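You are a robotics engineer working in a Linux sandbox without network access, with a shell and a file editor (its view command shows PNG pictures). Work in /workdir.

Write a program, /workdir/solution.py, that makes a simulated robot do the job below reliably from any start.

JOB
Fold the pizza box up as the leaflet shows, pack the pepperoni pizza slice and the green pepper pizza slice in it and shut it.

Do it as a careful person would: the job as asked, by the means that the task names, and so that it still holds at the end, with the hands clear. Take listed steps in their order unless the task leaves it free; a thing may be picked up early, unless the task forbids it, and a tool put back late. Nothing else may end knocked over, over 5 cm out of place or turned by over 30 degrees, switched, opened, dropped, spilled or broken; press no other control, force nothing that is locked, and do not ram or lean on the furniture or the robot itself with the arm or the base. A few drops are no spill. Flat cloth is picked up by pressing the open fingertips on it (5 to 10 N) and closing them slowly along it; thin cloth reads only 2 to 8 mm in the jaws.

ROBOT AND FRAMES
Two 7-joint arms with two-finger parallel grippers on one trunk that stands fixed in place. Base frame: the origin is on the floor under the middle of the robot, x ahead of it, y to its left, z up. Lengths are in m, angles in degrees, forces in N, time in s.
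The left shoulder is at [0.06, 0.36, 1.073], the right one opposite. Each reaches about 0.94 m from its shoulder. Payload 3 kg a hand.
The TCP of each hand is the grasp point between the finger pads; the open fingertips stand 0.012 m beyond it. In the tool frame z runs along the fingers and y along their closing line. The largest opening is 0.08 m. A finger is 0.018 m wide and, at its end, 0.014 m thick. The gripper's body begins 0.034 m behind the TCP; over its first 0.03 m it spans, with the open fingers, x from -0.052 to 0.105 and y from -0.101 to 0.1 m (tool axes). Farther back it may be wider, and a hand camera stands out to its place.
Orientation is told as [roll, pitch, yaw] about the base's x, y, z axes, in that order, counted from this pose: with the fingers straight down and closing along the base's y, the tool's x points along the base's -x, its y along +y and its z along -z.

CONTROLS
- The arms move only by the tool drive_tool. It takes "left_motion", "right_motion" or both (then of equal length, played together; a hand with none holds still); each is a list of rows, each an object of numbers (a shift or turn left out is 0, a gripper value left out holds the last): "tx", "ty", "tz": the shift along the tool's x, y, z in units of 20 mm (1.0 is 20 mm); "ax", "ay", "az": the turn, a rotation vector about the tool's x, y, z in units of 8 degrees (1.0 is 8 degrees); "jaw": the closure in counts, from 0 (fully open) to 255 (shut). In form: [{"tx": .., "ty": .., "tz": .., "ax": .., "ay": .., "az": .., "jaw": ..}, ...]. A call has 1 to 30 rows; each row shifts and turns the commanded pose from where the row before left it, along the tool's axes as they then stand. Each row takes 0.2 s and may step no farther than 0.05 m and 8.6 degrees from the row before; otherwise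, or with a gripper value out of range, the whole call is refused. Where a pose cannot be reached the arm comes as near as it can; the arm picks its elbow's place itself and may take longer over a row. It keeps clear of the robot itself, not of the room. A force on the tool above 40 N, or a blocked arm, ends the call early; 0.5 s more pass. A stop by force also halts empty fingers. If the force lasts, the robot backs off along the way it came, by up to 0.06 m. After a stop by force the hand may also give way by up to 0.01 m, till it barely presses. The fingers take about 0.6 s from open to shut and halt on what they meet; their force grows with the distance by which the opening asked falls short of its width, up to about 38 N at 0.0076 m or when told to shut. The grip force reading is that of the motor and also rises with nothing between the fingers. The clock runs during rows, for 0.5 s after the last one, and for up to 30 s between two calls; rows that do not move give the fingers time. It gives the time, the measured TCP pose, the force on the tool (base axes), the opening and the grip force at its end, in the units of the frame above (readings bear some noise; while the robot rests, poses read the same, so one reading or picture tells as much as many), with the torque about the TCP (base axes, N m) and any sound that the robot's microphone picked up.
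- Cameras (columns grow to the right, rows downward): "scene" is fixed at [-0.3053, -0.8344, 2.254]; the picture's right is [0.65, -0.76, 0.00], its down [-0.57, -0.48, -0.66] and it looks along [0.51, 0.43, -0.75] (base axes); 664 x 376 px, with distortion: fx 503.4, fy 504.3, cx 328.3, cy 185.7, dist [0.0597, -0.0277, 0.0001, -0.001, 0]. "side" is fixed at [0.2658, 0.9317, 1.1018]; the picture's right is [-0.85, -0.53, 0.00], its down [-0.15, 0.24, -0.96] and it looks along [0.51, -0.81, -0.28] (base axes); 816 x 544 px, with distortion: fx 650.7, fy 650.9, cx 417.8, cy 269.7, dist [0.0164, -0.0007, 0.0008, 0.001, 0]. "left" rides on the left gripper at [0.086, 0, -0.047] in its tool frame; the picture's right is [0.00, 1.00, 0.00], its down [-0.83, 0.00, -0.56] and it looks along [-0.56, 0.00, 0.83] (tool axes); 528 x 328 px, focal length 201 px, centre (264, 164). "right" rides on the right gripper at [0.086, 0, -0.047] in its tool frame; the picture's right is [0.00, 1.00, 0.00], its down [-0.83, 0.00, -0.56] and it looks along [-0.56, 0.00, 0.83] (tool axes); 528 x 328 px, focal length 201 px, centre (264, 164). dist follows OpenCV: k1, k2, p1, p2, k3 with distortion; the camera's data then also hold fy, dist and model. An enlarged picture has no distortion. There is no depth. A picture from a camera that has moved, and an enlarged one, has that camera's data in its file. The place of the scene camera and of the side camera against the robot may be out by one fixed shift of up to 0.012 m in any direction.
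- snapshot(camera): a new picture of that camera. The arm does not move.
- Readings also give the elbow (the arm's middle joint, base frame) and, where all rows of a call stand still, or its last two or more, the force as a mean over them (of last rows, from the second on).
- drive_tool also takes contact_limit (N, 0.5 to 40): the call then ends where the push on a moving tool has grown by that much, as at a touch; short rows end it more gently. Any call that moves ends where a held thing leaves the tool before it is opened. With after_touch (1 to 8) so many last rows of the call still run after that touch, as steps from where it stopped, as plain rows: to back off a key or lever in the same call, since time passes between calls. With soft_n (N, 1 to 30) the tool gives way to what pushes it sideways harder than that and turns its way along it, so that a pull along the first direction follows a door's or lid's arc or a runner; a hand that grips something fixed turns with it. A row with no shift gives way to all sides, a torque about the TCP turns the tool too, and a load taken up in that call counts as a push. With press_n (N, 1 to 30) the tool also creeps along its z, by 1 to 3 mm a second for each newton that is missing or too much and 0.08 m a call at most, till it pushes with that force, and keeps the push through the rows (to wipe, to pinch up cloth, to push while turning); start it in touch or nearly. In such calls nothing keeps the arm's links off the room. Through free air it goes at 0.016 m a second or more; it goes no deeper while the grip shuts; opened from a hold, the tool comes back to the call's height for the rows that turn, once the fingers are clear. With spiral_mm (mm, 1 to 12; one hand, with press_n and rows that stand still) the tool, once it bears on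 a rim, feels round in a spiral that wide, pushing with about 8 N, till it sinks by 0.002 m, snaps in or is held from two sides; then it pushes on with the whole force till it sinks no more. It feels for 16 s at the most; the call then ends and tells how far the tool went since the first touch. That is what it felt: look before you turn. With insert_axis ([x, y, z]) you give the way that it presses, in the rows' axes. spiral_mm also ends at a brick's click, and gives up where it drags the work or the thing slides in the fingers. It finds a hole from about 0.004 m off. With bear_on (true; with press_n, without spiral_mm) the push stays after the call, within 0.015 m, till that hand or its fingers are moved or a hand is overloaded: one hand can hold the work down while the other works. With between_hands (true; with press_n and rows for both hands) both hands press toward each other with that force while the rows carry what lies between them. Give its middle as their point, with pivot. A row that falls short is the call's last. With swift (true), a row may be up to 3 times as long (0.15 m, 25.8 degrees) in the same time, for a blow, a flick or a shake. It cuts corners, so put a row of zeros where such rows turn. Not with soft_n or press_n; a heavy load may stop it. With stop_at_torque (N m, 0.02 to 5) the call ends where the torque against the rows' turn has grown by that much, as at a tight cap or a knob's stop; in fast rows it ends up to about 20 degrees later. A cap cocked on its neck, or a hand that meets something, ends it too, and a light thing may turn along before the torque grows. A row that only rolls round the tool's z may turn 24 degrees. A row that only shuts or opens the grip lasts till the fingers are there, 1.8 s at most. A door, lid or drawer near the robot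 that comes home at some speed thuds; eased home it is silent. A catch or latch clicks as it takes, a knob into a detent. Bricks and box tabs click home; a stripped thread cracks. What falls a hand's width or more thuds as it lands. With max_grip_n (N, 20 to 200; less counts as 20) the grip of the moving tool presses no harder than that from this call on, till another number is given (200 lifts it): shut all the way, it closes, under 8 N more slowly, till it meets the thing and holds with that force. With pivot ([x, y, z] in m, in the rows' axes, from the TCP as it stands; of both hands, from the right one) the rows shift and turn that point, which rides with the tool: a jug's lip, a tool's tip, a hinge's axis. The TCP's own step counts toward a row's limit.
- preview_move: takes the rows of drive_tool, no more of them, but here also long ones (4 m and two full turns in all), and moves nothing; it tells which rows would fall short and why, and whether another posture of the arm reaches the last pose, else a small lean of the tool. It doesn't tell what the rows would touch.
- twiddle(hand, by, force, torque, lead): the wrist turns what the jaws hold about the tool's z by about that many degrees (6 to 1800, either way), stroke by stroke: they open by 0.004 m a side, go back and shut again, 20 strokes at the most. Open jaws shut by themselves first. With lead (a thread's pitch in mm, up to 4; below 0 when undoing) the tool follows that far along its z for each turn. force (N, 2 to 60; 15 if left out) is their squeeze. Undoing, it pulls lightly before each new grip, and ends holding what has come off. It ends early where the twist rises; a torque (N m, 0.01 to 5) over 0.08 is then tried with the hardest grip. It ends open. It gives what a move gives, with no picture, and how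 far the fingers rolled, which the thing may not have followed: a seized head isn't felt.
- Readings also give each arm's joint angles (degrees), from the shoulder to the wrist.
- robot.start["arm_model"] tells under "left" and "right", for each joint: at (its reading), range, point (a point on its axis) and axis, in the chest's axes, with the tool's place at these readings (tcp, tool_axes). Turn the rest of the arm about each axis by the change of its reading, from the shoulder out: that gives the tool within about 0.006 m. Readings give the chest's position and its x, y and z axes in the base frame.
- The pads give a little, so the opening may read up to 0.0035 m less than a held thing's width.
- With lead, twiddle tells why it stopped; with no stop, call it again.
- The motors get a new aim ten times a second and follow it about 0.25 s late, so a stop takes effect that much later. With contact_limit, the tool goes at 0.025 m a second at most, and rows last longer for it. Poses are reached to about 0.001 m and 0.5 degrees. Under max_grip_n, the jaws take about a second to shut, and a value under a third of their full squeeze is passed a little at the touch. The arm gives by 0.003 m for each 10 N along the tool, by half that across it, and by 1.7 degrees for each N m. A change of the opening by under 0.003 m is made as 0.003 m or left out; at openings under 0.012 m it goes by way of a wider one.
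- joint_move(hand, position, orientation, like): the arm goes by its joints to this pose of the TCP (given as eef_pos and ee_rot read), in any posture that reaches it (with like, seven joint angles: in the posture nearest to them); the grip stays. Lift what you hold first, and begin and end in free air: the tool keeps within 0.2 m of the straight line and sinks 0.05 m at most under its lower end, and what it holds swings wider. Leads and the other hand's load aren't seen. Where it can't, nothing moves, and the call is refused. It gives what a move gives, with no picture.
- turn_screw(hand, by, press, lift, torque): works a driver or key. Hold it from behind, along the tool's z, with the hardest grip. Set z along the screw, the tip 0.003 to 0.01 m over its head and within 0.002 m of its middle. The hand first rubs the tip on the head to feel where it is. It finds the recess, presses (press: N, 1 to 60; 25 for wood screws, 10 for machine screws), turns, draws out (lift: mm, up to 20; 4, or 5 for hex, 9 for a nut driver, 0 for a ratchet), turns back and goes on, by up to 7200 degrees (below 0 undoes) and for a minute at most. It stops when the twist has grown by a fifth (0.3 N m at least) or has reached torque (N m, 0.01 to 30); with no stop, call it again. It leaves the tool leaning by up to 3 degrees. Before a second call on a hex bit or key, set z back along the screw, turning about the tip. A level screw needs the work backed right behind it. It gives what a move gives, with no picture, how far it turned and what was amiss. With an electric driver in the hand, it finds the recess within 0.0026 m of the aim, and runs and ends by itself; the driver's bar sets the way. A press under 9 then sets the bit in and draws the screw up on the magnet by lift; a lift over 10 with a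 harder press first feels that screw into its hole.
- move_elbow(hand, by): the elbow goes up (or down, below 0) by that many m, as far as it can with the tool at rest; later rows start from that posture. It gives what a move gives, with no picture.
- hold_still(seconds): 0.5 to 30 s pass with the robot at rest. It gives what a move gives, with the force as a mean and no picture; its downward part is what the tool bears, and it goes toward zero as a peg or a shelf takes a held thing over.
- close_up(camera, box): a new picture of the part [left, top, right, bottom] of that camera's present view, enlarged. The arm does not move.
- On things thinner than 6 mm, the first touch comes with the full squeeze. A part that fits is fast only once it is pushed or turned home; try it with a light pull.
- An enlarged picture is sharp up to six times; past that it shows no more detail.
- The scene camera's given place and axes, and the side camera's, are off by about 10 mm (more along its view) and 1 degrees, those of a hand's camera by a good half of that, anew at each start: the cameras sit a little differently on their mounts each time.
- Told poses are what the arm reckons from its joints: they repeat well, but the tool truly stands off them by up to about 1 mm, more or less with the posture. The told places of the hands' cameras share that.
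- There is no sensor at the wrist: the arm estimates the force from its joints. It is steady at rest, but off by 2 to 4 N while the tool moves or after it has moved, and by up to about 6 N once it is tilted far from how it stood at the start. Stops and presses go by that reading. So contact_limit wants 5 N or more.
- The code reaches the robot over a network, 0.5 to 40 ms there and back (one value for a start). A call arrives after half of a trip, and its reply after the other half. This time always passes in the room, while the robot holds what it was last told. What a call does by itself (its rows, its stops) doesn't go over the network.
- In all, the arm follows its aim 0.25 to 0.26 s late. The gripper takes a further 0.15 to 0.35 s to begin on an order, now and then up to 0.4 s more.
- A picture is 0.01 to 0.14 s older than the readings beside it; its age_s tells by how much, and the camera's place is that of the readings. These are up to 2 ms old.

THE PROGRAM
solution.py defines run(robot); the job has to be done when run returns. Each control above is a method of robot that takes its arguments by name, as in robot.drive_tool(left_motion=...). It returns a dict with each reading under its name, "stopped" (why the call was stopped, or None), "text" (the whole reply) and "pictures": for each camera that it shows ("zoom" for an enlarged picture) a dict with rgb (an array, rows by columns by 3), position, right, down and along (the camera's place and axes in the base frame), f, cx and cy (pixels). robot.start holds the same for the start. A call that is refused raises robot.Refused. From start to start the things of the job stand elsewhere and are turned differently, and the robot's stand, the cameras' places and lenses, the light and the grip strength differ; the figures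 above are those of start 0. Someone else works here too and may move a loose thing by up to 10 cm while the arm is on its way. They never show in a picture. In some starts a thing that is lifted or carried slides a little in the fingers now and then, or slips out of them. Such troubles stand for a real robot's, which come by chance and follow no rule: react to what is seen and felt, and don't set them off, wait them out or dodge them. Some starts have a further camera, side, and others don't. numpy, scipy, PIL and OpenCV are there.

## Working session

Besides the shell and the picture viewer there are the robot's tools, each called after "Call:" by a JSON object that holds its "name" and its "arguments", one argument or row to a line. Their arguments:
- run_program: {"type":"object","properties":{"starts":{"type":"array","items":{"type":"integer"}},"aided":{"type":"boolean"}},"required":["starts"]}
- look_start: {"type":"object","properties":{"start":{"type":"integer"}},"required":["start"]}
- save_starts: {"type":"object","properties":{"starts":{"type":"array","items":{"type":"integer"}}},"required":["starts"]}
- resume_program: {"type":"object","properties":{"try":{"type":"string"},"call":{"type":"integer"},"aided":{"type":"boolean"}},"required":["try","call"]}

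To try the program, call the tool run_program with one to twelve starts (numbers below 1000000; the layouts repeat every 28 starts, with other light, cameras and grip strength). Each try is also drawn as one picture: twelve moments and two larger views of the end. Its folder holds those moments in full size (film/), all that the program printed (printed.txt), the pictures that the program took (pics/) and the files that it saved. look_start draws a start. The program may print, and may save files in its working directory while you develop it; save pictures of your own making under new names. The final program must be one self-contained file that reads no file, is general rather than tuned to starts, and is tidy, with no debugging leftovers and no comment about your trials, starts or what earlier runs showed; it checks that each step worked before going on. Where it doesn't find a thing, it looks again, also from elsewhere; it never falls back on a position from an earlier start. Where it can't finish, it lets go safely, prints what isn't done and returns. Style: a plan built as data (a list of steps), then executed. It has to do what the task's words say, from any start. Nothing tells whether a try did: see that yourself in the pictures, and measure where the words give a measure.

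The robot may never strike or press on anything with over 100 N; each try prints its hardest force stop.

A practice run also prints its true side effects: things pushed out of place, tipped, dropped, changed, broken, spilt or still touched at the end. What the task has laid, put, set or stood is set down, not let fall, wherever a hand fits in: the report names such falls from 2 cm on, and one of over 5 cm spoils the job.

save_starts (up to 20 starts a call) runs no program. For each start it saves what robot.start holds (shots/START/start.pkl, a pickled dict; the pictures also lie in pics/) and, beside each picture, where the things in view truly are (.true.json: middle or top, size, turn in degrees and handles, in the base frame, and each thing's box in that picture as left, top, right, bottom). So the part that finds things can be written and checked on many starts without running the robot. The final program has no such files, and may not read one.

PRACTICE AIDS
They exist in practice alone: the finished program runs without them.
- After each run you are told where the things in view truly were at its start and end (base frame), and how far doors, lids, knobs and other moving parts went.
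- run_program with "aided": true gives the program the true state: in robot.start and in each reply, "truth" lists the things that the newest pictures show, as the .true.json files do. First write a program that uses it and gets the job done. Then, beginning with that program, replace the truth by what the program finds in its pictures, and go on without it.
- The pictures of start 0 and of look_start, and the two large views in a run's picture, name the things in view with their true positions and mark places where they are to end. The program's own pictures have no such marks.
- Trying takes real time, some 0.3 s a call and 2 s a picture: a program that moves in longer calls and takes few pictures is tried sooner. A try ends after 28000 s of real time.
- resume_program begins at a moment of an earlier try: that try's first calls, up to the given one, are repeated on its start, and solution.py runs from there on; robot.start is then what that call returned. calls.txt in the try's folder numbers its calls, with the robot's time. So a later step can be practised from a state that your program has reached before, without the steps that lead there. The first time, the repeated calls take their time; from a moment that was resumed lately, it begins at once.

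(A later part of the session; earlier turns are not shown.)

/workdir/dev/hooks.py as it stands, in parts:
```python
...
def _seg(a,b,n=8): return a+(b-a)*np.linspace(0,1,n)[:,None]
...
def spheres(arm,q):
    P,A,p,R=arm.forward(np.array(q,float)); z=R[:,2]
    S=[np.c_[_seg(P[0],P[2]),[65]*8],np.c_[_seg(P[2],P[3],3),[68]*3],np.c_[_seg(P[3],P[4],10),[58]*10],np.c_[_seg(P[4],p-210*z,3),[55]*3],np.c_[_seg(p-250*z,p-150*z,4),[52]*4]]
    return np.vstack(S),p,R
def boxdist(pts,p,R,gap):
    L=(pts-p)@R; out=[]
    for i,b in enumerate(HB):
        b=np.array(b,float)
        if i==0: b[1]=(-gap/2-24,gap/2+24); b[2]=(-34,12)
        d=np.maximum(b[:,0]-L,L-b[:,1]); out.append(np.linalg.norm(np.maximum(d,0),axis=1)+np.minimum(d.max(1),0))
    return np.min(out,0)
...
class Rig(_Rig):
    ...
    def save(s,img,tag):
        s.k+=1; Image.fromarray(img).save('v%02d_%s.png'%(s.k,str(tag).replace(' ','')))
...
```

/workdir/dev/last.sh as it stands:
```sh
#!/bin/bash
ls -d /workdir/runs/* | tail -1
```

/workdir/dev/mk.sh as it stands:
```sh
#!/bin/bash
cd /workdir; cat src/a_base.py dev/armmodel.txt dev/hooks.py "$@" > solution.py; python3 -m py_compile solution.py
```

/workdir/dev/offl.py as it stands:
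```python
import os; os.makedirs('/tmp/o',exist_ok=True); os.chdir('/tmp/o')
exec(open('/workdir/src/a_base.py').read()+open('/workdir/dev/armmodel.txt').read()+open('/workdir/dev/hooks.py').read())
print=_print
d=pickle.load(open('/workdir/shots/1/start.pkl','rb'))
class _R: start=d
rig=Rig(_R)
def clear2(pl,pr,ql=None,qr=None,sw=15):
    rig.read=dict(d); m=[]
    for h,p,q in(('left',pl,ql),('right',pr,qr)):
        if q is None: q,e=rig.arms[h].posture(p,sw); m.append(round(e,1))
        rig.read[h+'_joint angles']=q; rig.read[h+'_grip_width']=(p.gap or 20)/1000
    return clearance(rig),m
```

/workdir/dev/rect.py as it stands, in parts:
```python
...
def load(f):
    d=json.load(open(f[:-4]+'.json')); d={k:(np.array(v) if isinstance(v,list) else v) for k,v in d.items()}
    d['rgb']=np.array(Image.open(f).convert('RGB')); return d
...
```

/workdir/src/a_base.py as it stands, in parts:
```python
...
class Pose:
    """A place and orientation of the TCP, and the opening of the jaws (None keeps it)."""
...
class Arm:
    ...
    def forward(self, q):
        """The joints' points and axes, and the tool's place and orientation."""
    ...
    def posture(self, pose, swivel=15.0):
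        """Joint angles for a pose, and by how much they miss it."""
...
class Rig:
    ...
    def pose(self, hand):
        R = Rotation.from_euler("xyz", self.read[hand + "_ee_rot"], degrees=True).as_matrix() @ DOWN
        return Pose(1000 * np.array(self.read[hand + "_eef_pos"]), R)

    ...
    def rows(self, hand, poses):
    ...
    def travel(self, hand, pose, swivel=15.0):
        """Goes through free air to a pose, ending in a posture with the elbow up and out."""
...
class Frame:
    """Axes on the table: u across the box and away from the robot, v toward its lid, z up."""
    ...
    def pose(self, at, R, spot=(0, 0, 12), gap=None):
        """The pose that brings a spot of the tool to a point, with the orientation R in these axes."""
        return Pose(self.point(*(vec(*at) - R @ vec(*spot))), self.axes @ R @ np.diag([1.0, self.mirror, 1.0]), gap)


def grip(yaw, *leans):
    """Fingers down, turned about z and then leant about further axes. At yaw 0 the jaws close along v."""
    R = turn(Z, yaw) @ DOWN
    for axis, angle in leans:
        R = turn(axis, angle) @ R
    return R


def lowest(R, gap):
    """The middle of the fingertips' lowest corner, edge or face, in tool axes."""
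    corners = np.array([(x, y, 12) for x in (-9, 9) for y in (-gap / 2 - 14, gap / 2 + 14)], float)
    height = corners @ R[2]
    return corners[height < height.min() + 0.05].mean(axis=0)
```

```bash
cd /workdir; cat > dev/an11.py <<'E'
import sys; f=sys.argv[1]
exec(open('/workdir/dev/offl.py').read())
D=pickle.load(open(f,'rb')); out=[]
TP=[(0,0,-z) for z in range(0,331,15)]+[(0,y,-z) for y in(-80,-40,40,80) for z in(0,50,90)]+[(90,0,-60),(50,0,-70),(-40,0,-60)]
def pts(h,q):
    P,A,p,R=rig.arms[h].forward(np.array(q)); return np.vstack([np.array(TP)@R.T+p,_seg(P[3],P[4],6),_seg(P[4],p-210*R[:,2],3)])
N=[str(t) for t in TP]+['fore%d'%i for i in range(6)]+['l6_%d'%i for i in range(3)]
H=[];Fr=[]
for i,(q,p,R,P,m) in enumerate(D):
    k=int(m[0])-1 if m else 30
    b=pts('right',q)
    def dm(pose): return np.linalg.norm(pts('left',rig.arms['left'].posture(pose)[0])[:,None]-b[None],axis=2)
    for j in range(k-1,0,-5): Fr.append(dm(Pose(*P[j])))
    if m: H.append(dm(Pose(*P[k])))
pickle.dump((N,H,Fr),open('/tmp/o/hf.pkl','wb'))
H=np.array(H);T=np.array(Fr).min(0); left=np.ones(len(H),bool)
for it in range(8):
    c=(H[left]<T+2).sum(0); i,j=np.unravel_index(c.argmax(),c.shape); print(N[i],N[j],round(T[i,j]),c[i,j],left.sum()); left&=~(H[:,i,j]<T[i,j]+2)
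E
python3 dev/an11.py $(dev/last.sh)/prev.pkl
```

```text
(0, -80, -50) (0, 0, -165) 58 8 136
(0, 0, -255) (90, 0, -60) 130 7 128
(0, 0, -195) (0, -40, -90) 112 6 121
(0, 0, -195) (0, 80, -90) 83 6 115
(0, 80, -90) (0, 0, -195) 76 5 109
(0, 0, -135) (0, 0, -165) 94 4 104
(0, -40, -50) fore5 133 4 100
(0, 0, -30) (-40, 0, -60) 28 3 96
```

```bash
cd /workdir; ls runs/024_start1/film; python3 - <<'E'
from PIL import Image
im=Image.open('/workdir/runs/024_start1/film.png'); print(im.size); im.crop((0,600,1280,1000)).save('/workdir/dev/a.png')
E
```

```text
00_0s.png
01_0s.png
02_8s.png
03_8s.png
04_13s.png
05_18s.png
06_25s.png
07_31s.png
08_43s.png
09_43s.png
10_52s.png
11_55s.png
(1280, 1000)
```

View /workdir/dev/a.png

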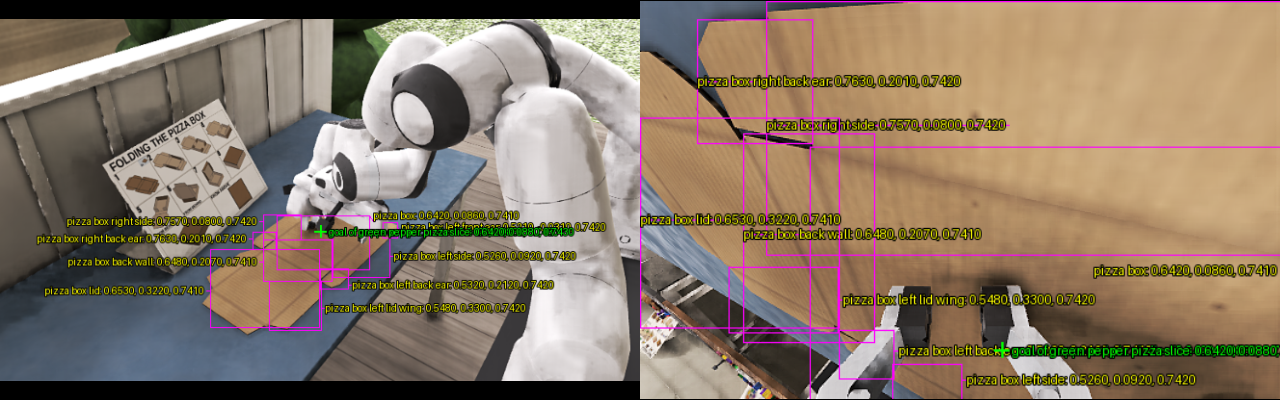

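```bash
cd /workdir; cat > dev/e11.py <<'E'
import re
def run(robot):
    r=Rig(robot); B=Frame((640,50,800),0); r.B=B; D=[]
    for Rr,R in ((grip(180,(U,25)),grip(-90)),(grip(90,(U,25)),grip(-90,(U,-15))),(grip(90),grip(-180))):
        r.travel('left',B.pose((0,330,100),R,gap=20))
        r.travel('right',B.pose((0,0,0),Rr,gap=20))
        print('u   ',*['%5d'%u for u in range(-200,161,30)])
        for z in (0,40,80,120):
            o=[]
            for u in range(-200,161,30):
                P=[B.pose((u,330,z),R)]+[B.pose((u,220-10*k,z),R) for k in range(29)]
                t=robot.preview_move(left_motion=r.rows('left',P))['text']
                m=re.search(r'\(row (\d+): ([^;]*); short by ([\d.]+)',t)
                o.append('    -' if not m else '%4d%s'%(220-10*(int(m[1])-2)+1000*float(m[3]),' ' if 'other' in m[2] else '*'))
                D.append((r.read['right_joint angles'],r.pose('right').p,r.pose('right').R,[(p.p,p.R) for p in P],m.groups() if m else None))
            print('z%3d'%z,*o)
    pickle.dump(D,open('prev.pkl','wb'))
E
dev/mk.sh dev/e11.py
```

```text
(no output)
```

Call:
{"name": "run_program", "arguments": {
  "starts": [1],
  "aided": true
}}

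```text
start 1: the program ran to its end; ended at 24 s after 168 calls; force stops 0; side effects: none; picture: runs/027_start1/film.png
truly, at the start (base frame, m): pizza box middle [0.642, 0.087, 0.741], turned -3.0 degrees; pepperoni pizza slice middle [0.618, -0.292, 0.761], turned -115.0 degrees; pizza box inside top [0.642, 0.088, 0.743], turned -3.0 degrees; green pepper pizza slice middle [0.759, -0.367, 0.761], turned -120.0 degrees; pizza box left back ear middle [0.532, 0.212, 0.741], turned to 0.0 degrees (shut 90.0, open 0.0); pizza box back wall middle [0.648, 0.207, 0.741], turned to -0.0 degrees (shut 90.0, open 0.0); pizza box left side middle [0.526, 0.092, 0.741], turned to 0.0 degrees (shut 90.0, open 0.0); pizza box left lid wing middle [0.548, 0.331, 0.741], turned to 0.0 degrees (shut 90.0, open 0.0); pizza box lid middle [0.653, 0.323, 0.741], turned to 0.0 degrees (shut 90.0, open 0.0); pizza box right back ear middle [0.763, 0.201, 0.741], turned to 0.0 degrees (shut 90.0, open 0.0); pizza box right side middle [0.757, 0.081, 0.741], turned to 0.0 degrees (shut 90.0, open 0.0); pizza box left front ear middle [0.521, -0.03, 0.741], turned to -0.0 degrees (shut 90.0, open 0.0); serving board middle [0.688, -0.329, 0.746], turned -118.0 degrees; pizza box front wall middle [0.636, -0.034, 0.741], turned to -0.0 degrees (shut 90.0, open 0.0); pizza box wall top middle [0.635, -0.061, 0.741], turned to -0.0 degrees (shut 90.0, open 0.0); pizza box right lid wing middle [0.759, 0.321, 0.741], turned to 0.0 degrees (shut 90.0, open 0.0)
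truly, at the end (base frame, m): pizza box middle [0.642, 0.087, 0.741], turned -3.0 degrees; pepperoni pizza slice middle [0.618, -0.292, 0.761], turned -115.0 degrees; pizza box inside top [0.642, 0.088, 0.743], turned -3.0 degrees; green pepper pizza slice middle [0.759, -0.367, 0.761], turned -120.0 degrees; pizza box front wall middle [0.636, -0.034, 0.741], turned to -0.0 degrees (shut 90.0, open 0.0); pizza box wall top middle [0.635, -0.061, 0.741], turned to -0.0 degrees (shut 90.0, open 0.0); pizza box right side middle [0.757, 0.081, 0.741], turned to 0.0 degrees (shut 90.0, open 0.0); pizza box left side middle [0.526, 0.092, 0.741], turned to 0.0 degrees (shut 90.0, open 0.0); pizza box inner wall middle [0.633, -0.088, 0.741], turned to 0.0 degrees (shut 90.0, open 0.0); pizza box right front ear middle [0.751, -0.041, 0.741], turned to -0.0 degrees (shut 90.0, open 0.0); pizza box left front ear middle [0.521, -0.03, 0.741], turned to -0.0 degrees (shut 90.0, open 0.0); pizza box back wall middle [0.648, 0.207, 0.741], turned to -0.0 degrees (shut 90.0, open 0.0); pizza box lid flap middle [0.659, 0.433, 0.741], turned to 0.0 degrees (shut 90.0, open 0.0); pizza box lid middle [0.653, 0.323, 0.741], turned to 0.0 degrees (shut 90.0, open 0.0); pizza box left lid wing middle [0.548, 0.331, 0.741], turned to 0.0 degrees (shut 90.0, open 0.0); pizza box right back ear middle [0.763, 0.201, 0.741], turned to 0.0 degrees (shut 90.0, open 0.0)
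truly, parts that move: pizza box left back ear turns from 90 (shut) to 0 (open) degrees: 0 at the start, 0 to 0 on the way, 0 at the end; pizza box back wall turns from 90 (shut) to 0 (open) degrees: -0 at the start, -0 to -0 on the way, -0 at the end; pizza box left side turns from 90 (shut) to 0 (open) degrees: 0 at the start, 0 to 0 on the way, 0 at the end; pizza box left lid wing turns from 90 (shut) to 0 (open) degrees: 0 at the start, 0 to 0 on the way, 0 at the end; pizza box lid turns from 90 (shut) to 0 (open) degrees: 0 at the start, 0 to 0 on the way, 0 at the end; pizza box right back ear turns from 90 (shut) to 0 (open) degrees: 0 at the start, 0 to 0 on the way, 0 at the end; pizza box right side turns from 90 (shut) to 0 (open) degrees: 0 at the start, 0 to 0 on the way, 0 at the end; pizza box left front ear turns from 90 (shut) to 0 (open) degrees: -0 at the start, -0 to -0 on the way, -0 at the end
```

```bash
cd /workdir; cat $(dev/last.sh)/log.txt | cut -c1-200
```

```text
u     -200  -170  -140  -110   -80   -50   -20    10    40    70   100   130   160
z  0   -6    31    47    55    52    52    61    66    65    30     0    29    20 
z 40   26    35    49    55    52    39    20    20    20    10   -10   -20     1 
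z 80   43    46    52    56    52    38    24    29    30   -10   -11   -22   -12*
z120   35    38    60    64    62    49    29    24    16   -10   -11   -26    -9*
u     -200  -170  -140  -110   -80   -50   -20    10    40    70   100   130   160
z  0     -  -22    -5     3    -1   -12   -24   -20   -20   -30   -50   -40   -40 
z 40   -7    -1     8    14    10    -2   -11   -10   -20   -30   -50      -  -45 
z 80   10    15    24    28    28     8     1     9     5   -34   -35   -44      -
z120   14    16    39    44    42    30     9     4    -5   -22   -25   -41      -
u     -200  -170  -140  -110   -80   -50   -20    10    40    70   100   130   160
z  0   42    72    90    90    87    80   100   110    90    70    90   100   100 
z 40   54   110   118   120   119   129   136   137   134   109    80    90    90 
z 80   93   126   136   136   134   132   146   145   140   107    80    90    90 
z120   90   131   145   145   143   134   147   149   141   105    49    50    -9*
```

```bash
cd /workdir; python3 - <<'E'
s=open('dev/an11.py').read()
s=s.replace("k=int(m[0])-1 if m else 30","k=int(m[0])-1 if m else 30\n    if m and 'other' not in m[1]: m=None")
s=s.replace("range(k-1,0,-5)","range(k-1,0,-9)").replace("T+2","T+3").replace("T[i,j]+2","T[i,j]+3")
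open('dev/an11.py','w').write(s)
E
python3 dev/an11.py $(dev/last.sh)/prev.pkl; cat > dev/an12.py <<'E'
import sys; f=sys.argv[1]
exec(open('/workdir/dev/offl.py').read())
D=pickle.load(open(f,'rb'))
for i in (1,3,4,27,29,30,55,80,82,104+1,104+3,104+26,104+29):
    q,p,R,P,m=D[i]; k=int(m[0])-1
    ql=rig.arms['left'].posture(Pose(*P[k]))[0]
    a,b=spheres(rig.arms['left'],ql)[0],spheres(rig.arms['right'],q)[0]
    dd=np.linalg.norm(a[:,None,:3]-b[None,:,:3],axis=2); j=np.unravel_index(dd.argmin(),dd.shape)
    print(i,P[k][0]-p,clear2(Pose(*P[k]),Pose(p,R),None,q)[0],j,round(dd.min()),a[21,:3]-p,b[21,:3]-p,b[11,:3]-p)
E
python3 dev/an12.py $(dev/last.sh)/prev.pkl
```

```text
(0, 40, -90) (0, 0, -165) 96 17 149
(0, 0, -45) (0, 0, -165) 95 13 132
(90, 0, -60) (0, 0, -165) 137 12 119
(0, 40, -50) fore5 155 10 107
(0, 0, -150) (0, -40, -90) 88 7 97
(0, 0, -120) fore5 151 6 90
(0, -80, -50) (0, 0, -165) 65 6 84
(0, 80, -50) (0, 0, -150) 73 6 78
1 [-169.9   25.1    1.4] (51, 14) (np.int64(26), np.int64(20)) 161 [-217.2   99.2  208.4] [ -83.3 -110.7  177. ] [-308.7 -318.5  422.5]
3 [-109.9   55.1    1.4] (58, -24) (np.int64(27), np.int64(27)) 163 [-167.6  121.4  208.4] [ -83.3 -110.7  177. ] [-308.7 -318.5  422.5]
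4 [-79.9  45.1   1.4] (32, -24) (np.int64(27), np.int64(27)) 136 [-140.3  109.   208.4] [ -83.3 -110.7  177. ] [-308.7 -318.5  422.5]
27 [-169.9   45.1   81.4] (76, 36) (np.int64(27), np.int64(20)) 186 [-229.7  109.5  288.4] [ -83.3 -110.7  177. ] [-308.7 -318.5  422.5]
29 [-109.9   55.1   81.4] (66, -16) (np.int64(27), np.int64(22)) 176 [-174.5  114.6  288.4] [ -83.3 -110.7  177. ] [-308.7 -318.5  422.5]
30 [-79.9  45.1  81.4] (50, -17) (np.int64(27), np.int64(22)) 157 [-144.3  104.9  288.4] [ -83.3 -110.7  177. ] [-308.7 -318.5  422.5]
55 [-109.8   -2.     1.1] (40, -11) (np.int64(27), np.int64(27)) 150 [-190.6   85.   192.1] [ -84.9 -107.5  179. ] [-312.8 -311.3  425.5]
80 [-139.8   28.    81.1] (79, 15) (np.int64(27), np.int64(20)) 189 [-221.5  112.7  272.7] [ -84.9 -107.5  179. ] [-312.8 -311.3  425.5]
82 [-79.8  28.   81.1] (67, 14) (np.int64(27), np.int64(22)) 174 [-163.5  107.6  274.1] [ -84.9 -107.5  179. ] [-312.8 -311.3  425.5]
105 [-170.2   59.8    0. ] (51, 12) (np.int64(23), np.int64(20)) 164 [-220.9  131.5  207. ] [-61.6 -63.4 206.6] [-315.8 -286.   406.9]
107 [-110.2   79.8    0. ] (26, -24) (np.int64(24), np.int64(24)) 136 [-170.4  143.8  207. ] [-61.6 -63.4 206.6] [-315.8 -286.   406.9]
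130 [-200.2   79.8   80. ] (91, 38) (np.int64(27), np.int64(20)) 201 [-273.8  127.8  287. ] [-61.6 -63.4 206.6] [-315.8 -286.   406.9]
133 [-110.2  129.8   80. ] (64, 6) (np.int64(26), np.int64(24)) 171 [-180.8  182.1  287. ] [-61.6 -63.4 206.6] [-315.8 -286.   406.9]
```

```bash
cd /workdir; cat > dev/an12.py <<'E'
import sys; f=sys.argv[1]
exec(open('/workdir/dev/offl.py').read())
D=pickle.load(open(f,'rb'))
o=[]
for i,(q,p,R,P,m) in enumerate(D):
    if not m or 'other' not in m[1]: o.append('      -    '); continue
    k=int(m[0])-1; x=P[k][0]+V*float(m[2])*1000
    ql=rig.arms['left'].posture(Pose(x,P[k][1]))[0]
    S=[spheres(rig.arms['left'],ql),spheres(rig.arms['right'],q)]
    dd=[boxdist(S[1-j][0][:,:3],S[j][1],S[j][2],20)-S[1-j][0][:,3] for j in(0,1)]
    j=int(dd[1].min()<dd[0].min()); a,b=S[0][0],S[1][0]
    arm=(np.linalg.norm(a[:,None,:3]-b[None,:,:3],axis=2)-a[:,3:]-b[:,3]).min()
    o.append('%3d%s%2d/%3d '%(dd[j].min(),'LR'[j],dd[j].argmin(),arm))
for i in range(0,len(o),13): print(''.join(o[i:i+13]))
E
python3 dev/an12.py $(dev/last.sh)/prev.pkl
```

```text
 46L20/ 48  47L27/ 60  43L27/ 62  28R27/ 62   0R27/ 41 -28R27/ 27 -31R27/ 27 -26R27/ 31 -26R27/ 35 -10R27/ 17  -6L27/ 17  18R20/ 56  26R19/ 57 
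 56L20/ 74  46L27/ 64  41L27/ 64  40L27/ 63  19R27/ 50   2R27/ 26 -13L27/  2 -14L27/  0  -8L27/  7  -4L27/ 14 -24L27/ 21 -20L27/ 29  16L27/ 54 
 70L20/ 94  55L27/ 81  44L27/ 75  41L27/ 72  37L27/ 61  10L27/ 39 -12L27/ 19  -7L27/ 22  -1L27/ 28 -24L27/  8 -25L27/ 28 -20L27/ 46       -    
 62L20/ 97  57L27/ 88  61L27/ 97  58L27/ 94  51L27/ 85  25L27/ 64   0L27/ 41  -3L27/ 35  -4L27/ 34 -12L27/ 25 -13L27/ 43 -12L27/ 56       -    
      -     33L27/ 50  26L27/ 52  24L27/ 52  20L27/ 32  10L27/  7  -4L27/-14  -2L27/-12   1L27/ -4  -6L27/  3 -21L27/ 13  -5L27/ 27  16L27/ 39 
 52L20/ 76  39L27/ 65  27L27/ 61  24L27/ 60  20L27/ 49  -1L27/ 25 -21L27/  9 -20L27/  8 -21L27/  6 -17L27/ 13 -37L27/ 22       -      8L27/ 49 
 58L20/ 95  47L27/ 85  38L27/ 82  34L27/ 79  33L27/ 74   0L27/ 49 -19L27/ 35 -11L27/ 42  -9L27/ 43 -26L27/ 21 -27L27/ 39 -20L27/ 55       -    
 57L20/109  51L27/ 99  54L27/108  52L27/107  50L27/100  28L27/ 82   3L26/ 57  -1L26/ 52  -4L26/ 49  -9L27/ 46 -11L27/ 60 -11L27/ 70       -    
 54R27/ 58  37R27/ 60  29R27/ 53  21R27/ 31  12L27/  7  -6L27/-15 -10L27/ -8  -9L27/  0  -9L27/-11   5R27/-11  19R27/ 16  32R27/ 33  46R27/ 40 
 51L27/ 67  61L20/ 92  50L20/ 75  28L27/ 55   0L27/ 36 -19L27/ 31 -19L27/ 30 -18L27/ 30 -19L27/ 32 -12L27/ 22  17L27/ 11  47L27/ 28  63R27/ 35 
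 60L19/100  59L20/104  48L22/ 89  28L22/ 68   5L26/ 50 -17L26/ 35  -9L27/ 41 -10L27/ 39 -14L27/ 40 -12L27/ 22  17L27/ 17  46L23/ 32  76L23/ 42 
 51L19/103  61L20/111  52L22/ 98  32L22/ 78   8L23/ 60 -18L23/ 40 -11L23/ 45  -9L23/ 46 -15L23/ 44 -15L23/ 24   2L23/  9  29L23/ 19       -    
```

```bash
cd /workdir; python3 - <<'E'
s=open('dev/hooks.py').read()
s=s.replace("np.c_[_seg(p-250*z,p-150*z,4),[52]*4]]","np.c_[_seg(p-250*z,p-150*z,4),[52,52,48,44]]]\n    b=-arm.outward*A[5]; f=(P[3]-P[4])/np.linalg.norm(P[3]-P[4])\n    S.append(np.array([[*(P[4]+75*b),55],[*(P[4]+85*b+50*f),40],[*(P[4]+80*b+100*f),35],[*(P[4]+55*b+160*f),40]]))")
open('dev/hooks.py','w').write(s)
E
python3 dev/an12.py $(dev/last.sh)/prev.pkl
```

```text
 43L28/ -5  55L28/ -5  51L27/ -6  36R27/ -4   7R27/ -4 -20R27/  6 -23R27/  4 -18R27/  0 -18R27/ -1  -2R27/-18   1L27/-27  18R20/ -7  26R19/-10 
 18L28/ 18  24L28/  5  34L28/  4  39L28/  4  27R27/  4  10R27/  3  -5L27/-21  -6L27/-30   0L27/-28   3L27/-21 -16L27/-18 -12L27/-30  24L27/ -9 
 10L28/ 36  13L28/ 19  14L28/ 12  15L28/ 10  12L28/  9   5L28/  8  -7L28/  3  -1L28/  0   6L27/  1 -16L27/ -4 -17L27/ -1 -12L27/-13       -    
  0L28/ 40   2L28/ 28   5L28/ 33   7L28/ 32   5L28/ 33   5L28/ 32  -6L28/ 32  -9L28/ 28   0L28/ 27  -4L27/ 28  -5L27/ 25 -10L23/ 14       -    
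      -     41L27/ -4  34L27/ -4  32L27/ -2  28L27/ -4  18L27/-24   3L27/-52   5L27/-58   9L27/-50   1L27/-35 -13L27/-39   2L27/-30  24L27/-19 
 14L28/ 29  18L28/ 13  24L28/  6  28L28/  6  25L28/  5   6L27/ -9 -13L27/-31 -12L27/-37 -13L27/-37  -9L27/-25 -29L27/-19       -     16L27/ -5 
  4L28/ 39   9L28/ 25   5L28/ 20   5L28/ 18   5L28/ 20   3L28/ 12 -11L27/  1  -3L27/  2  -1L27/  3 -18L27/ -1 -19L27/ 11 -12L27/  4       -    
 -1L28/ 52   0L28/ 36   3L28/ 45   5L28/ 45   3L28/ 44   3L28/ 42  -6L28/ 34  -9L28/ 31  -1L28/ 30  -1L27/ 33  -3L27/ 43  -5L26/ 33       -    
 57L28/-10  45R27/-10  37R27/ -5  29R27/ -8  20L27/ -5   1L27/-15  -2L27/ -8  -1L27/ -1  -1L27/-14  13R27/-41  27R27/-42  40R27/-37  49R28/-27 
 24L28/  4  10L28/ 29   9L28/ 28   9L28/ 28   7L27/ 31 -11L27/ 31 -11L27/ 28 -10L27/ 24 -11L27/ 25  -4L27/-11  25L27/-49  55L27/-43  71R27/-31 
  1L28/ 37  -9L28/ 50  -7L28/ 51  -7L28/ 49  -8L28/ 52 -14L23/ 39  -6L23/ 45  -7L23/ 43 -11L23/ 33  -9L23/ -7  17L23/-39  46L23/-33  76L23/-23 
-15L29/ 47  -9L28/ 65  -1L28/ 71  -1L28/ 69  -3L28/ 68 -18L23/ 48 -11L23/ 53  -9L23/ 54 -15L23/ 47 -15L23/ 11   2L23/-24  29L23/-24       -    
```

```bash
cd /workdir; cat > dev/t2.py <<'E'
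exec(open('/workdir/dev/offl.py').read())
for c in ((642,87),(600,200)):
  B=Frame((*c,740),0)
  for s in(-1,1):
    for var in('pad','outer'):
        if var=='pad': R=grip(-90,(V,s*3.8)); sp=(0,s*28,12); gap=56
        else: R=grip(-90,(V,s*1)); sp=(0,-s*24,12); gap=20
        o=[]
        for hu,hv,Rh in((45,-10,grip(-90,(U,38))),(20,-20,grip(-90,(U,38))),(50,-20,grip(180 if s<0 else 0,(U,28)))):
            o.append([clear2(B.pose((s*u,30,z),R,sp,gap),B.pose((-s*hu,hv,3),Rh,lowest(Rh,20),20)) for u,z in((140,0),(125,30))])
        print(c,s,var,o)
E
python3 dev/t2.py | sed 's/np.float64//g'
```

```text
(642, 87) -1 pad [[((29, 18), [(0.0), (0.0)]), ((19, 25), [(0.0), (0.0)])], [((21, 17), [(0.0), (0.0)]), ((13, 2), [(0.0), (0.0)])], [((2, 16), [(0.0), (0.0)]), ((-7, 18), [(0.0), (0.0)])]]
(642, 87) -1 outer [[((60, 19), [(0.0), (0.0)]), ((48, 25), [(0.0), (0.0)])], [((50, 25), [(0.0), (0.0)]), ((38, 33), [(0.0), (0.0)])], [((33, 60), [(0.0), (0.0)]), ((22, 42), [(0.0), (0.0)])]]
(642, 87) 1 pad [[((1, 18), [(0.0), (0.0)]), ((1, 25), [(0.0), (0.0)])], [((-2, 17), [(0.0), (0.0)]), ((-3, 2), [(0.0), (0.0)])], [((15, 16), [(0.0), (0.0)]), ((17, 18), [(0.0), (0.0)])]]
(642, 87) 1 outer [[((12, 19), [(0.0), (0.0)]), ((18, 25), [(0.0), (0.0)])], [((12, 25), [(0.0), (0.0)]), ((13, 33), [(0.0), (0.0)])], [((28, 40), [(0.0), (0.0)]), ((33, 49), [(0.0), (0.0)])]]
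(600, 200) -1 pad [[((28, 18), [(0.0), (0.0)]), ((23, 25), [(0.0), (0.0)])], [((22, 17), [(0.0), (0.0)]), ((17, 2), [(0.0), (0.0)])], [((11, 16), [(0.0), (0.0)]), ((7, 18), [(0.0), (0.0)])]]
(600, 200) -1 outer [[((55, 19), [(0.0), (0.0)]), ((47, 25), [(0.0), (0.0)])], [((45, 25), [(0.0), (0.0)]), ((37, 33), [(0.0), (0.0)])], [((38, 60), [(0.0), (0.0)]), ((30, 46), [(0.0), (0.0)])]]
(600, 200) 1 pad [[((23, 18), [(0.0), (0.0)]), ((22, 25), [(0.0), (0.0)])], [((14, 17), [(0.0), (0.0)]), ((16, 2), [(0.0), (0.0)])], [((10, 16), [(0.0), (0.0)]), ((11, 18), [(0.0), (0.0)])]]
(600, 200) 1 outer [[((39, 19), [(0.0), (0.0)]), ((44, 25), [(0.0), (0.0)])], [((33, 25), [(0.0), (0.0)]), ((35, 33), [(0.0), (0.0)])], [((27, 48), [(0.0), (0.0)]), ((30, 49), [(0.0), (0.0)])]]
```

```bash
cd /workdir; ls; ls src dev runs; cat src/a_base.py
```

```text
__pycache__
dev
pics
runs
shots
solution.py
src
start0
dev:
a.png
an11.py
an12.py
armmodel.txt
b.png
e1.py
e10.py
e11.py
e2.py
e3.py
e4.py
e5.py
e6.py
e7.py
e8.py
e9.py
fitc.py
hooks.py
last.sh
lib0.py
lib1.py
mk.sh
offl.py
rect.py
summ.py
t2.py
t_ik.py
tile.py

runs:
003_start1
004_start1
005_start1
006_start1
007_start1
008_start1
009_start1
010_start1
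011_start1
012_start1
013_start1
014_start1
015_start1
016_start1
017_start1
018_start1
019_start1
020_start1
021_start1
022_start1
023_start1
024_start1
025_start1
026_start1
027_start1

src:
a_base.py
import cv2
import numpy as np
from scipy.optimize import least_squares
from scipy.spatial.transform import Rotation

# Lengths are in millimetres and angles in degrees, except in calls to the robot.
HANDS = ("left", "right")
U, V, Z = np.eye(3)
DOWN = np.diag([-1.0, 1.0, -1.0])


class Trouble(Exception):
    """A step could not be done."""


def vec(*xyz):
    return np.array(xyz, float)


def turn(axis, angle):
    return Rotation.from_rotvec(np.asarray(axis, float) * np.radians(angle)).as_matrix()


def cos(angle):
    return np.cos(np.radians(angle))


def sin(angle):
    return np.sin(np.radians(angle))


def wrap(angle):
    return (angle + 180.0) % 360.0 - 180.0


class Pose:
    """A place and orientation of the TCP, and the opening of the jaws (None keeps it)."""

    def __init__(self, p, R, gap=None):
        self.p, self.R, self.gap = np.array(p, float), R, gap

    def shifted(self, by, gap=None):
        return Pose(self.p + by, self.R, self.gap if gap is None else gap)

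    def towards(self, other, step, angle):
        """Poses in even steps along the straight way to another pose."""
        rv = Rotation.from_matrix(self.R.T @ other.R).as_rotvec()
        n = int(np.ceil(max(np.linalg.norm(other.p - self.p) / step, np.degrees(np.linalg.norm(rv)) / angle, 1)))
        return [Pose(self.p + (other.p - self.p) * k / n, self.R @ Rotation.from_rotvec(rv * k / n).as_matrix(), other.gap)
                for k in range(1, n + 1)]


class Arm:
    """Kinematics of one arm, used to choose postures with the elbow up and out."""

    def __init__(self, model, chest, chest_axes, outward):
        A = np.array(chest_axes, float).T
        self.at = np.array(model["at"], float)
        self.range = np.array(model["range"], float)
        self.points = 1000 * (np.array(model["point"]) @ A.T + chest)
        self.axes = np.array(model["axis"]) @ A.T
        self.axes /= np.linalg.norm(self.axes, axis=1)[:, None]
        self.tcp = 1000 * (A @ model["tcp"] + chest)
        self.tool = Rotation.from_matrix(A @ np.array(model["tool_axes"]).T).as_matrix()
        self.outward = outward

    def forward(self, q):
        """The joints' points and axes, and the tool's place and orientation."""
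        turns = Rotation.from_rotvec(self.axes * np.radians(q - self.at)[:, None]).as_matrix()
        R, t, points, axes = np.eye(3), np.zeros(3), [], []
        for step, point, axis in zip(turns, self.points, self.axes):
            points.append(R @ point + t)
            axes.append(R @ axis)
            R, t = R @ step, t + R @ (point - step @ point)
        return np.array(points), np.array(axes), R @ self.tcp + t, R @ self.tool

    def compliance(self, q):
        """How far the tool gives, in millimetres for each newton."""
        points, axes, p, R = self.forward(np.array(q, float))
        J = np.cross(axes, (p - points) / 1000).T
        return J @ np.diag([0.45, 0.45, 0.58, 0.58, 1.0, 1.0, 1.0]) @ J.T + 0.2 * np.eye(3) + 0.12 * np.outer(R[:, 2], R[:, 2])

    def posture(self, pose, swivel=15.0):
        """Joint angles for a pose, and by how much they miss it."""
        def misfit(q):
            points, _, p, R = self.forward(q)
            reach, upper = points[4] - points[0], points[3] - points[0]
            side = np.cross(Z, reach) * self.outward
            side /= np.linalg.norm(side)
            up = np.cross(reach, side) * self.outward / np.linalg.norm(reach)
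            swing = np.degrees(np.arctan2(upper @ side, upper @ up))
            twist = np.degrees(Rotation.from_matrix(R @ pose.R.T).as_rotvec())
            return np.r_[p - pose.p, 2 * twist, 0.02 * (swing - swivel), 0.002 * q[[0, 2, 4]]]

        low, high = self.range[:, 0] + 4, self.range[:, 1] - 4
        best = None
        for roll in (-45.0, -150.0, 60.0):
            fit = least_squares(misfit, vec(0, 15, 0, 110, 0, 55, roll), bounds=(low, high), x_scale=30.0, max_nfev=60)
            if best is None or fit.cost < best.cost:
                best = fit
            if best.cost < 0.1:
                break
        return best.x, np.linalg.norm(best.fun[:6])


class Rig:
    """The two arms: keeps what they were told and what they last read."""

    def __init__(self, robot):
        self.robot = robot
        self.read = robot.start
        chest, axes = np.array(self.read["chest position"]), self.read["chest axes"]
        self.arms = {h: Arm(self.read["arm_model"][h], chest, axes, 1 if h == "left" else -1) for h in HANDS}
        self.aim = {h: self.pose(h) for h in HANDS}

    def call(self, name, **args):
        reply = getattr(self.robot, name)(**args)
        if "left_eef_pos" in reply:
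            self.read = reply
        return reply

    def pose(self, hand):
        R = Rotation.from_euler("xyz", self.read[hand + "_ee_rot"], degrees=True).as_matrix() @ DOWN
        return Pose(1000 * np.array(self.read[hand + "_eef_pos"]), R)

    def force(self, hand):
        return np.array(self.read[hand + "_wrist_force"], float)

    def gap(self, hand):
        return 1000 * self.read[hand + "_grip_width"]

    def give(self, hand, push):
        """How far beyond a thing the aim has to lie for the tool to push it with this force."""
        return self.arms[hand].compliance(self.read[hand + "_joint angles"]) @ push

    def rows(self, hand, poses):
        last, rows = self.aim[hand], []
        for pose in poses:
            shift = last.R.T @ (pose.p - last.p) / 20
            twist = np.degrees(Rotation.from_matrix(last.R.T @ pose.R).as_rotvec()) / 8
            row = {k: round(float(x), 5) for k, x in zip(("tx", "ty", "tz", "ax", "ay", "az"), (*shift, *twist))}
            if pose.gap is not None:
                row["jaw"] = float(np.clip(255 * (1 - pose.gap / 80), 0, 255))
            rows.append(row)
            last = pose
        return rows

    def line(self, hand, poses, step=40.0, angle=8.0):
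        """The rows' poses from the hand's present aim through the given poses."""
        out = [self.aim[hand]]
        for pose in poses:
            out += out[-1].towards(pose, step, angle)
        return out[1:]

    def play(self, paths, **options):
        """Plays one path of poses for each given hand. False if it was cut short."""
        n = max(map(len, paths.values()))
        paths = {h: path + [path[-1]] * (n - len(path)) for h, path in paths.items()}
        for i in range(0, n, 30):
            parts = {h: path[i:i + 30] for h, path in paths.items()}
            reply = self.call("drive_tool", **{h + "_motion": self.rows(h, part) for h, part in parts.items()}, **options)
            if reply["stopped"]:
                self.aim = {h: self.pose(h) for h in HANDS}
                return False
            if "out of reach" in reply["text"]:
                self.aim.update({h: self.pose(h) for h in paths})
                return False
            self.aim.update({h: part[-1] for h, part in parts.items()})
        return True

    def move(self, hand, *poses, step=40.0, angle=8.0, **options):
        return self.play({hand: self.line(hand, poses, step, angle)}, **options)

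    def shift(self, hand, by, gap=None, step=40.0, **options):
        return self.move(hand, self.aim[hand].shifted(by, gap), step=step, **options)

    def travel(self, hand, pose, swivel=15.0):
        """Goes through free air to a pose, ending in a posture with the elbow up and out."""
        q, miss = self.arms[hand].posture(pose, swivel)
        angles = Rotation.from_matrix(pose.R @ DOWN).as_euler("xyz", degrees=True)
        try:
            self.call("joint_move", hand=hand, position=(pose.p / 1000).tolist(), orientation=angles.tolist(), like=q.tolist())
        except self.robot.Refused:
            return self.move(hand, pose)
        self.aim[hand] = Pose(pose.p, pose.R)
        return pose.gap is None or self.move(hand, pose)

    def settle(self, hand, pose, axes=(1, 1, 1)):
        """Moves the aim so that the hand's reading comes to a pose along the chosen base axes."""
        error = (pose.p - self.pose(hand).p) * axes
        return np.linalg.norm(error) < 0.25 or self.shift(hand, error, step=2.0)


class Frame:
    """Axes on the table: u across the box and away from the robot, v toward its lid, z up."""

    def __init__(self, origin, yaw, mirror=1):
        self.origin, self.yaw, self.mirror = np.array(origin, float), yaw, mirror
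        self.axes = turn(Z, yaw) @ np.diag([1.0, mirror, 1.0])

    def point(self, u, v, z):
        return self.origin + self.axes @ vec(u, v, z)

    def way(self, u, v, z):
        return self.axes @ vec(u, v, z)

    def local(self, p):
        return (np.asarray(p) - self.origin) @ self.axes

    def pose(self, at, R, spot=(0, 0, 12), gap=None):
        """The pose that brings a spot of the tool to a point, with the orientation R in these axes."""
        return Pose(self.point(*(vec(*at) - R @ vec(*spot))), self.axes @ R @ np.diag([1.0, self.mirror, 1.0]), gap)


def grip(yaw, *leans):
    """Fingers down, turned about z and then leant about further axes. At yaw 0 the jaws close along v."""
    R = turn(Z, yaw) @ DOWN
    for axis, angle in leans:
        R = turn(axis, angle) @ R
    return R


def lowest(R, gap):
    """The middle of the fingertips' lowest corner, edge or face, in tool axes."""
    corners = np.array([(x, y, 12) for x in (-9, 9) for y in (-gap / 2 - 14, gap / 2 + 14)], float)
    height = corners @ R[2]
    return corners[height < height.min() + 0.05].mean(axis=0)
```

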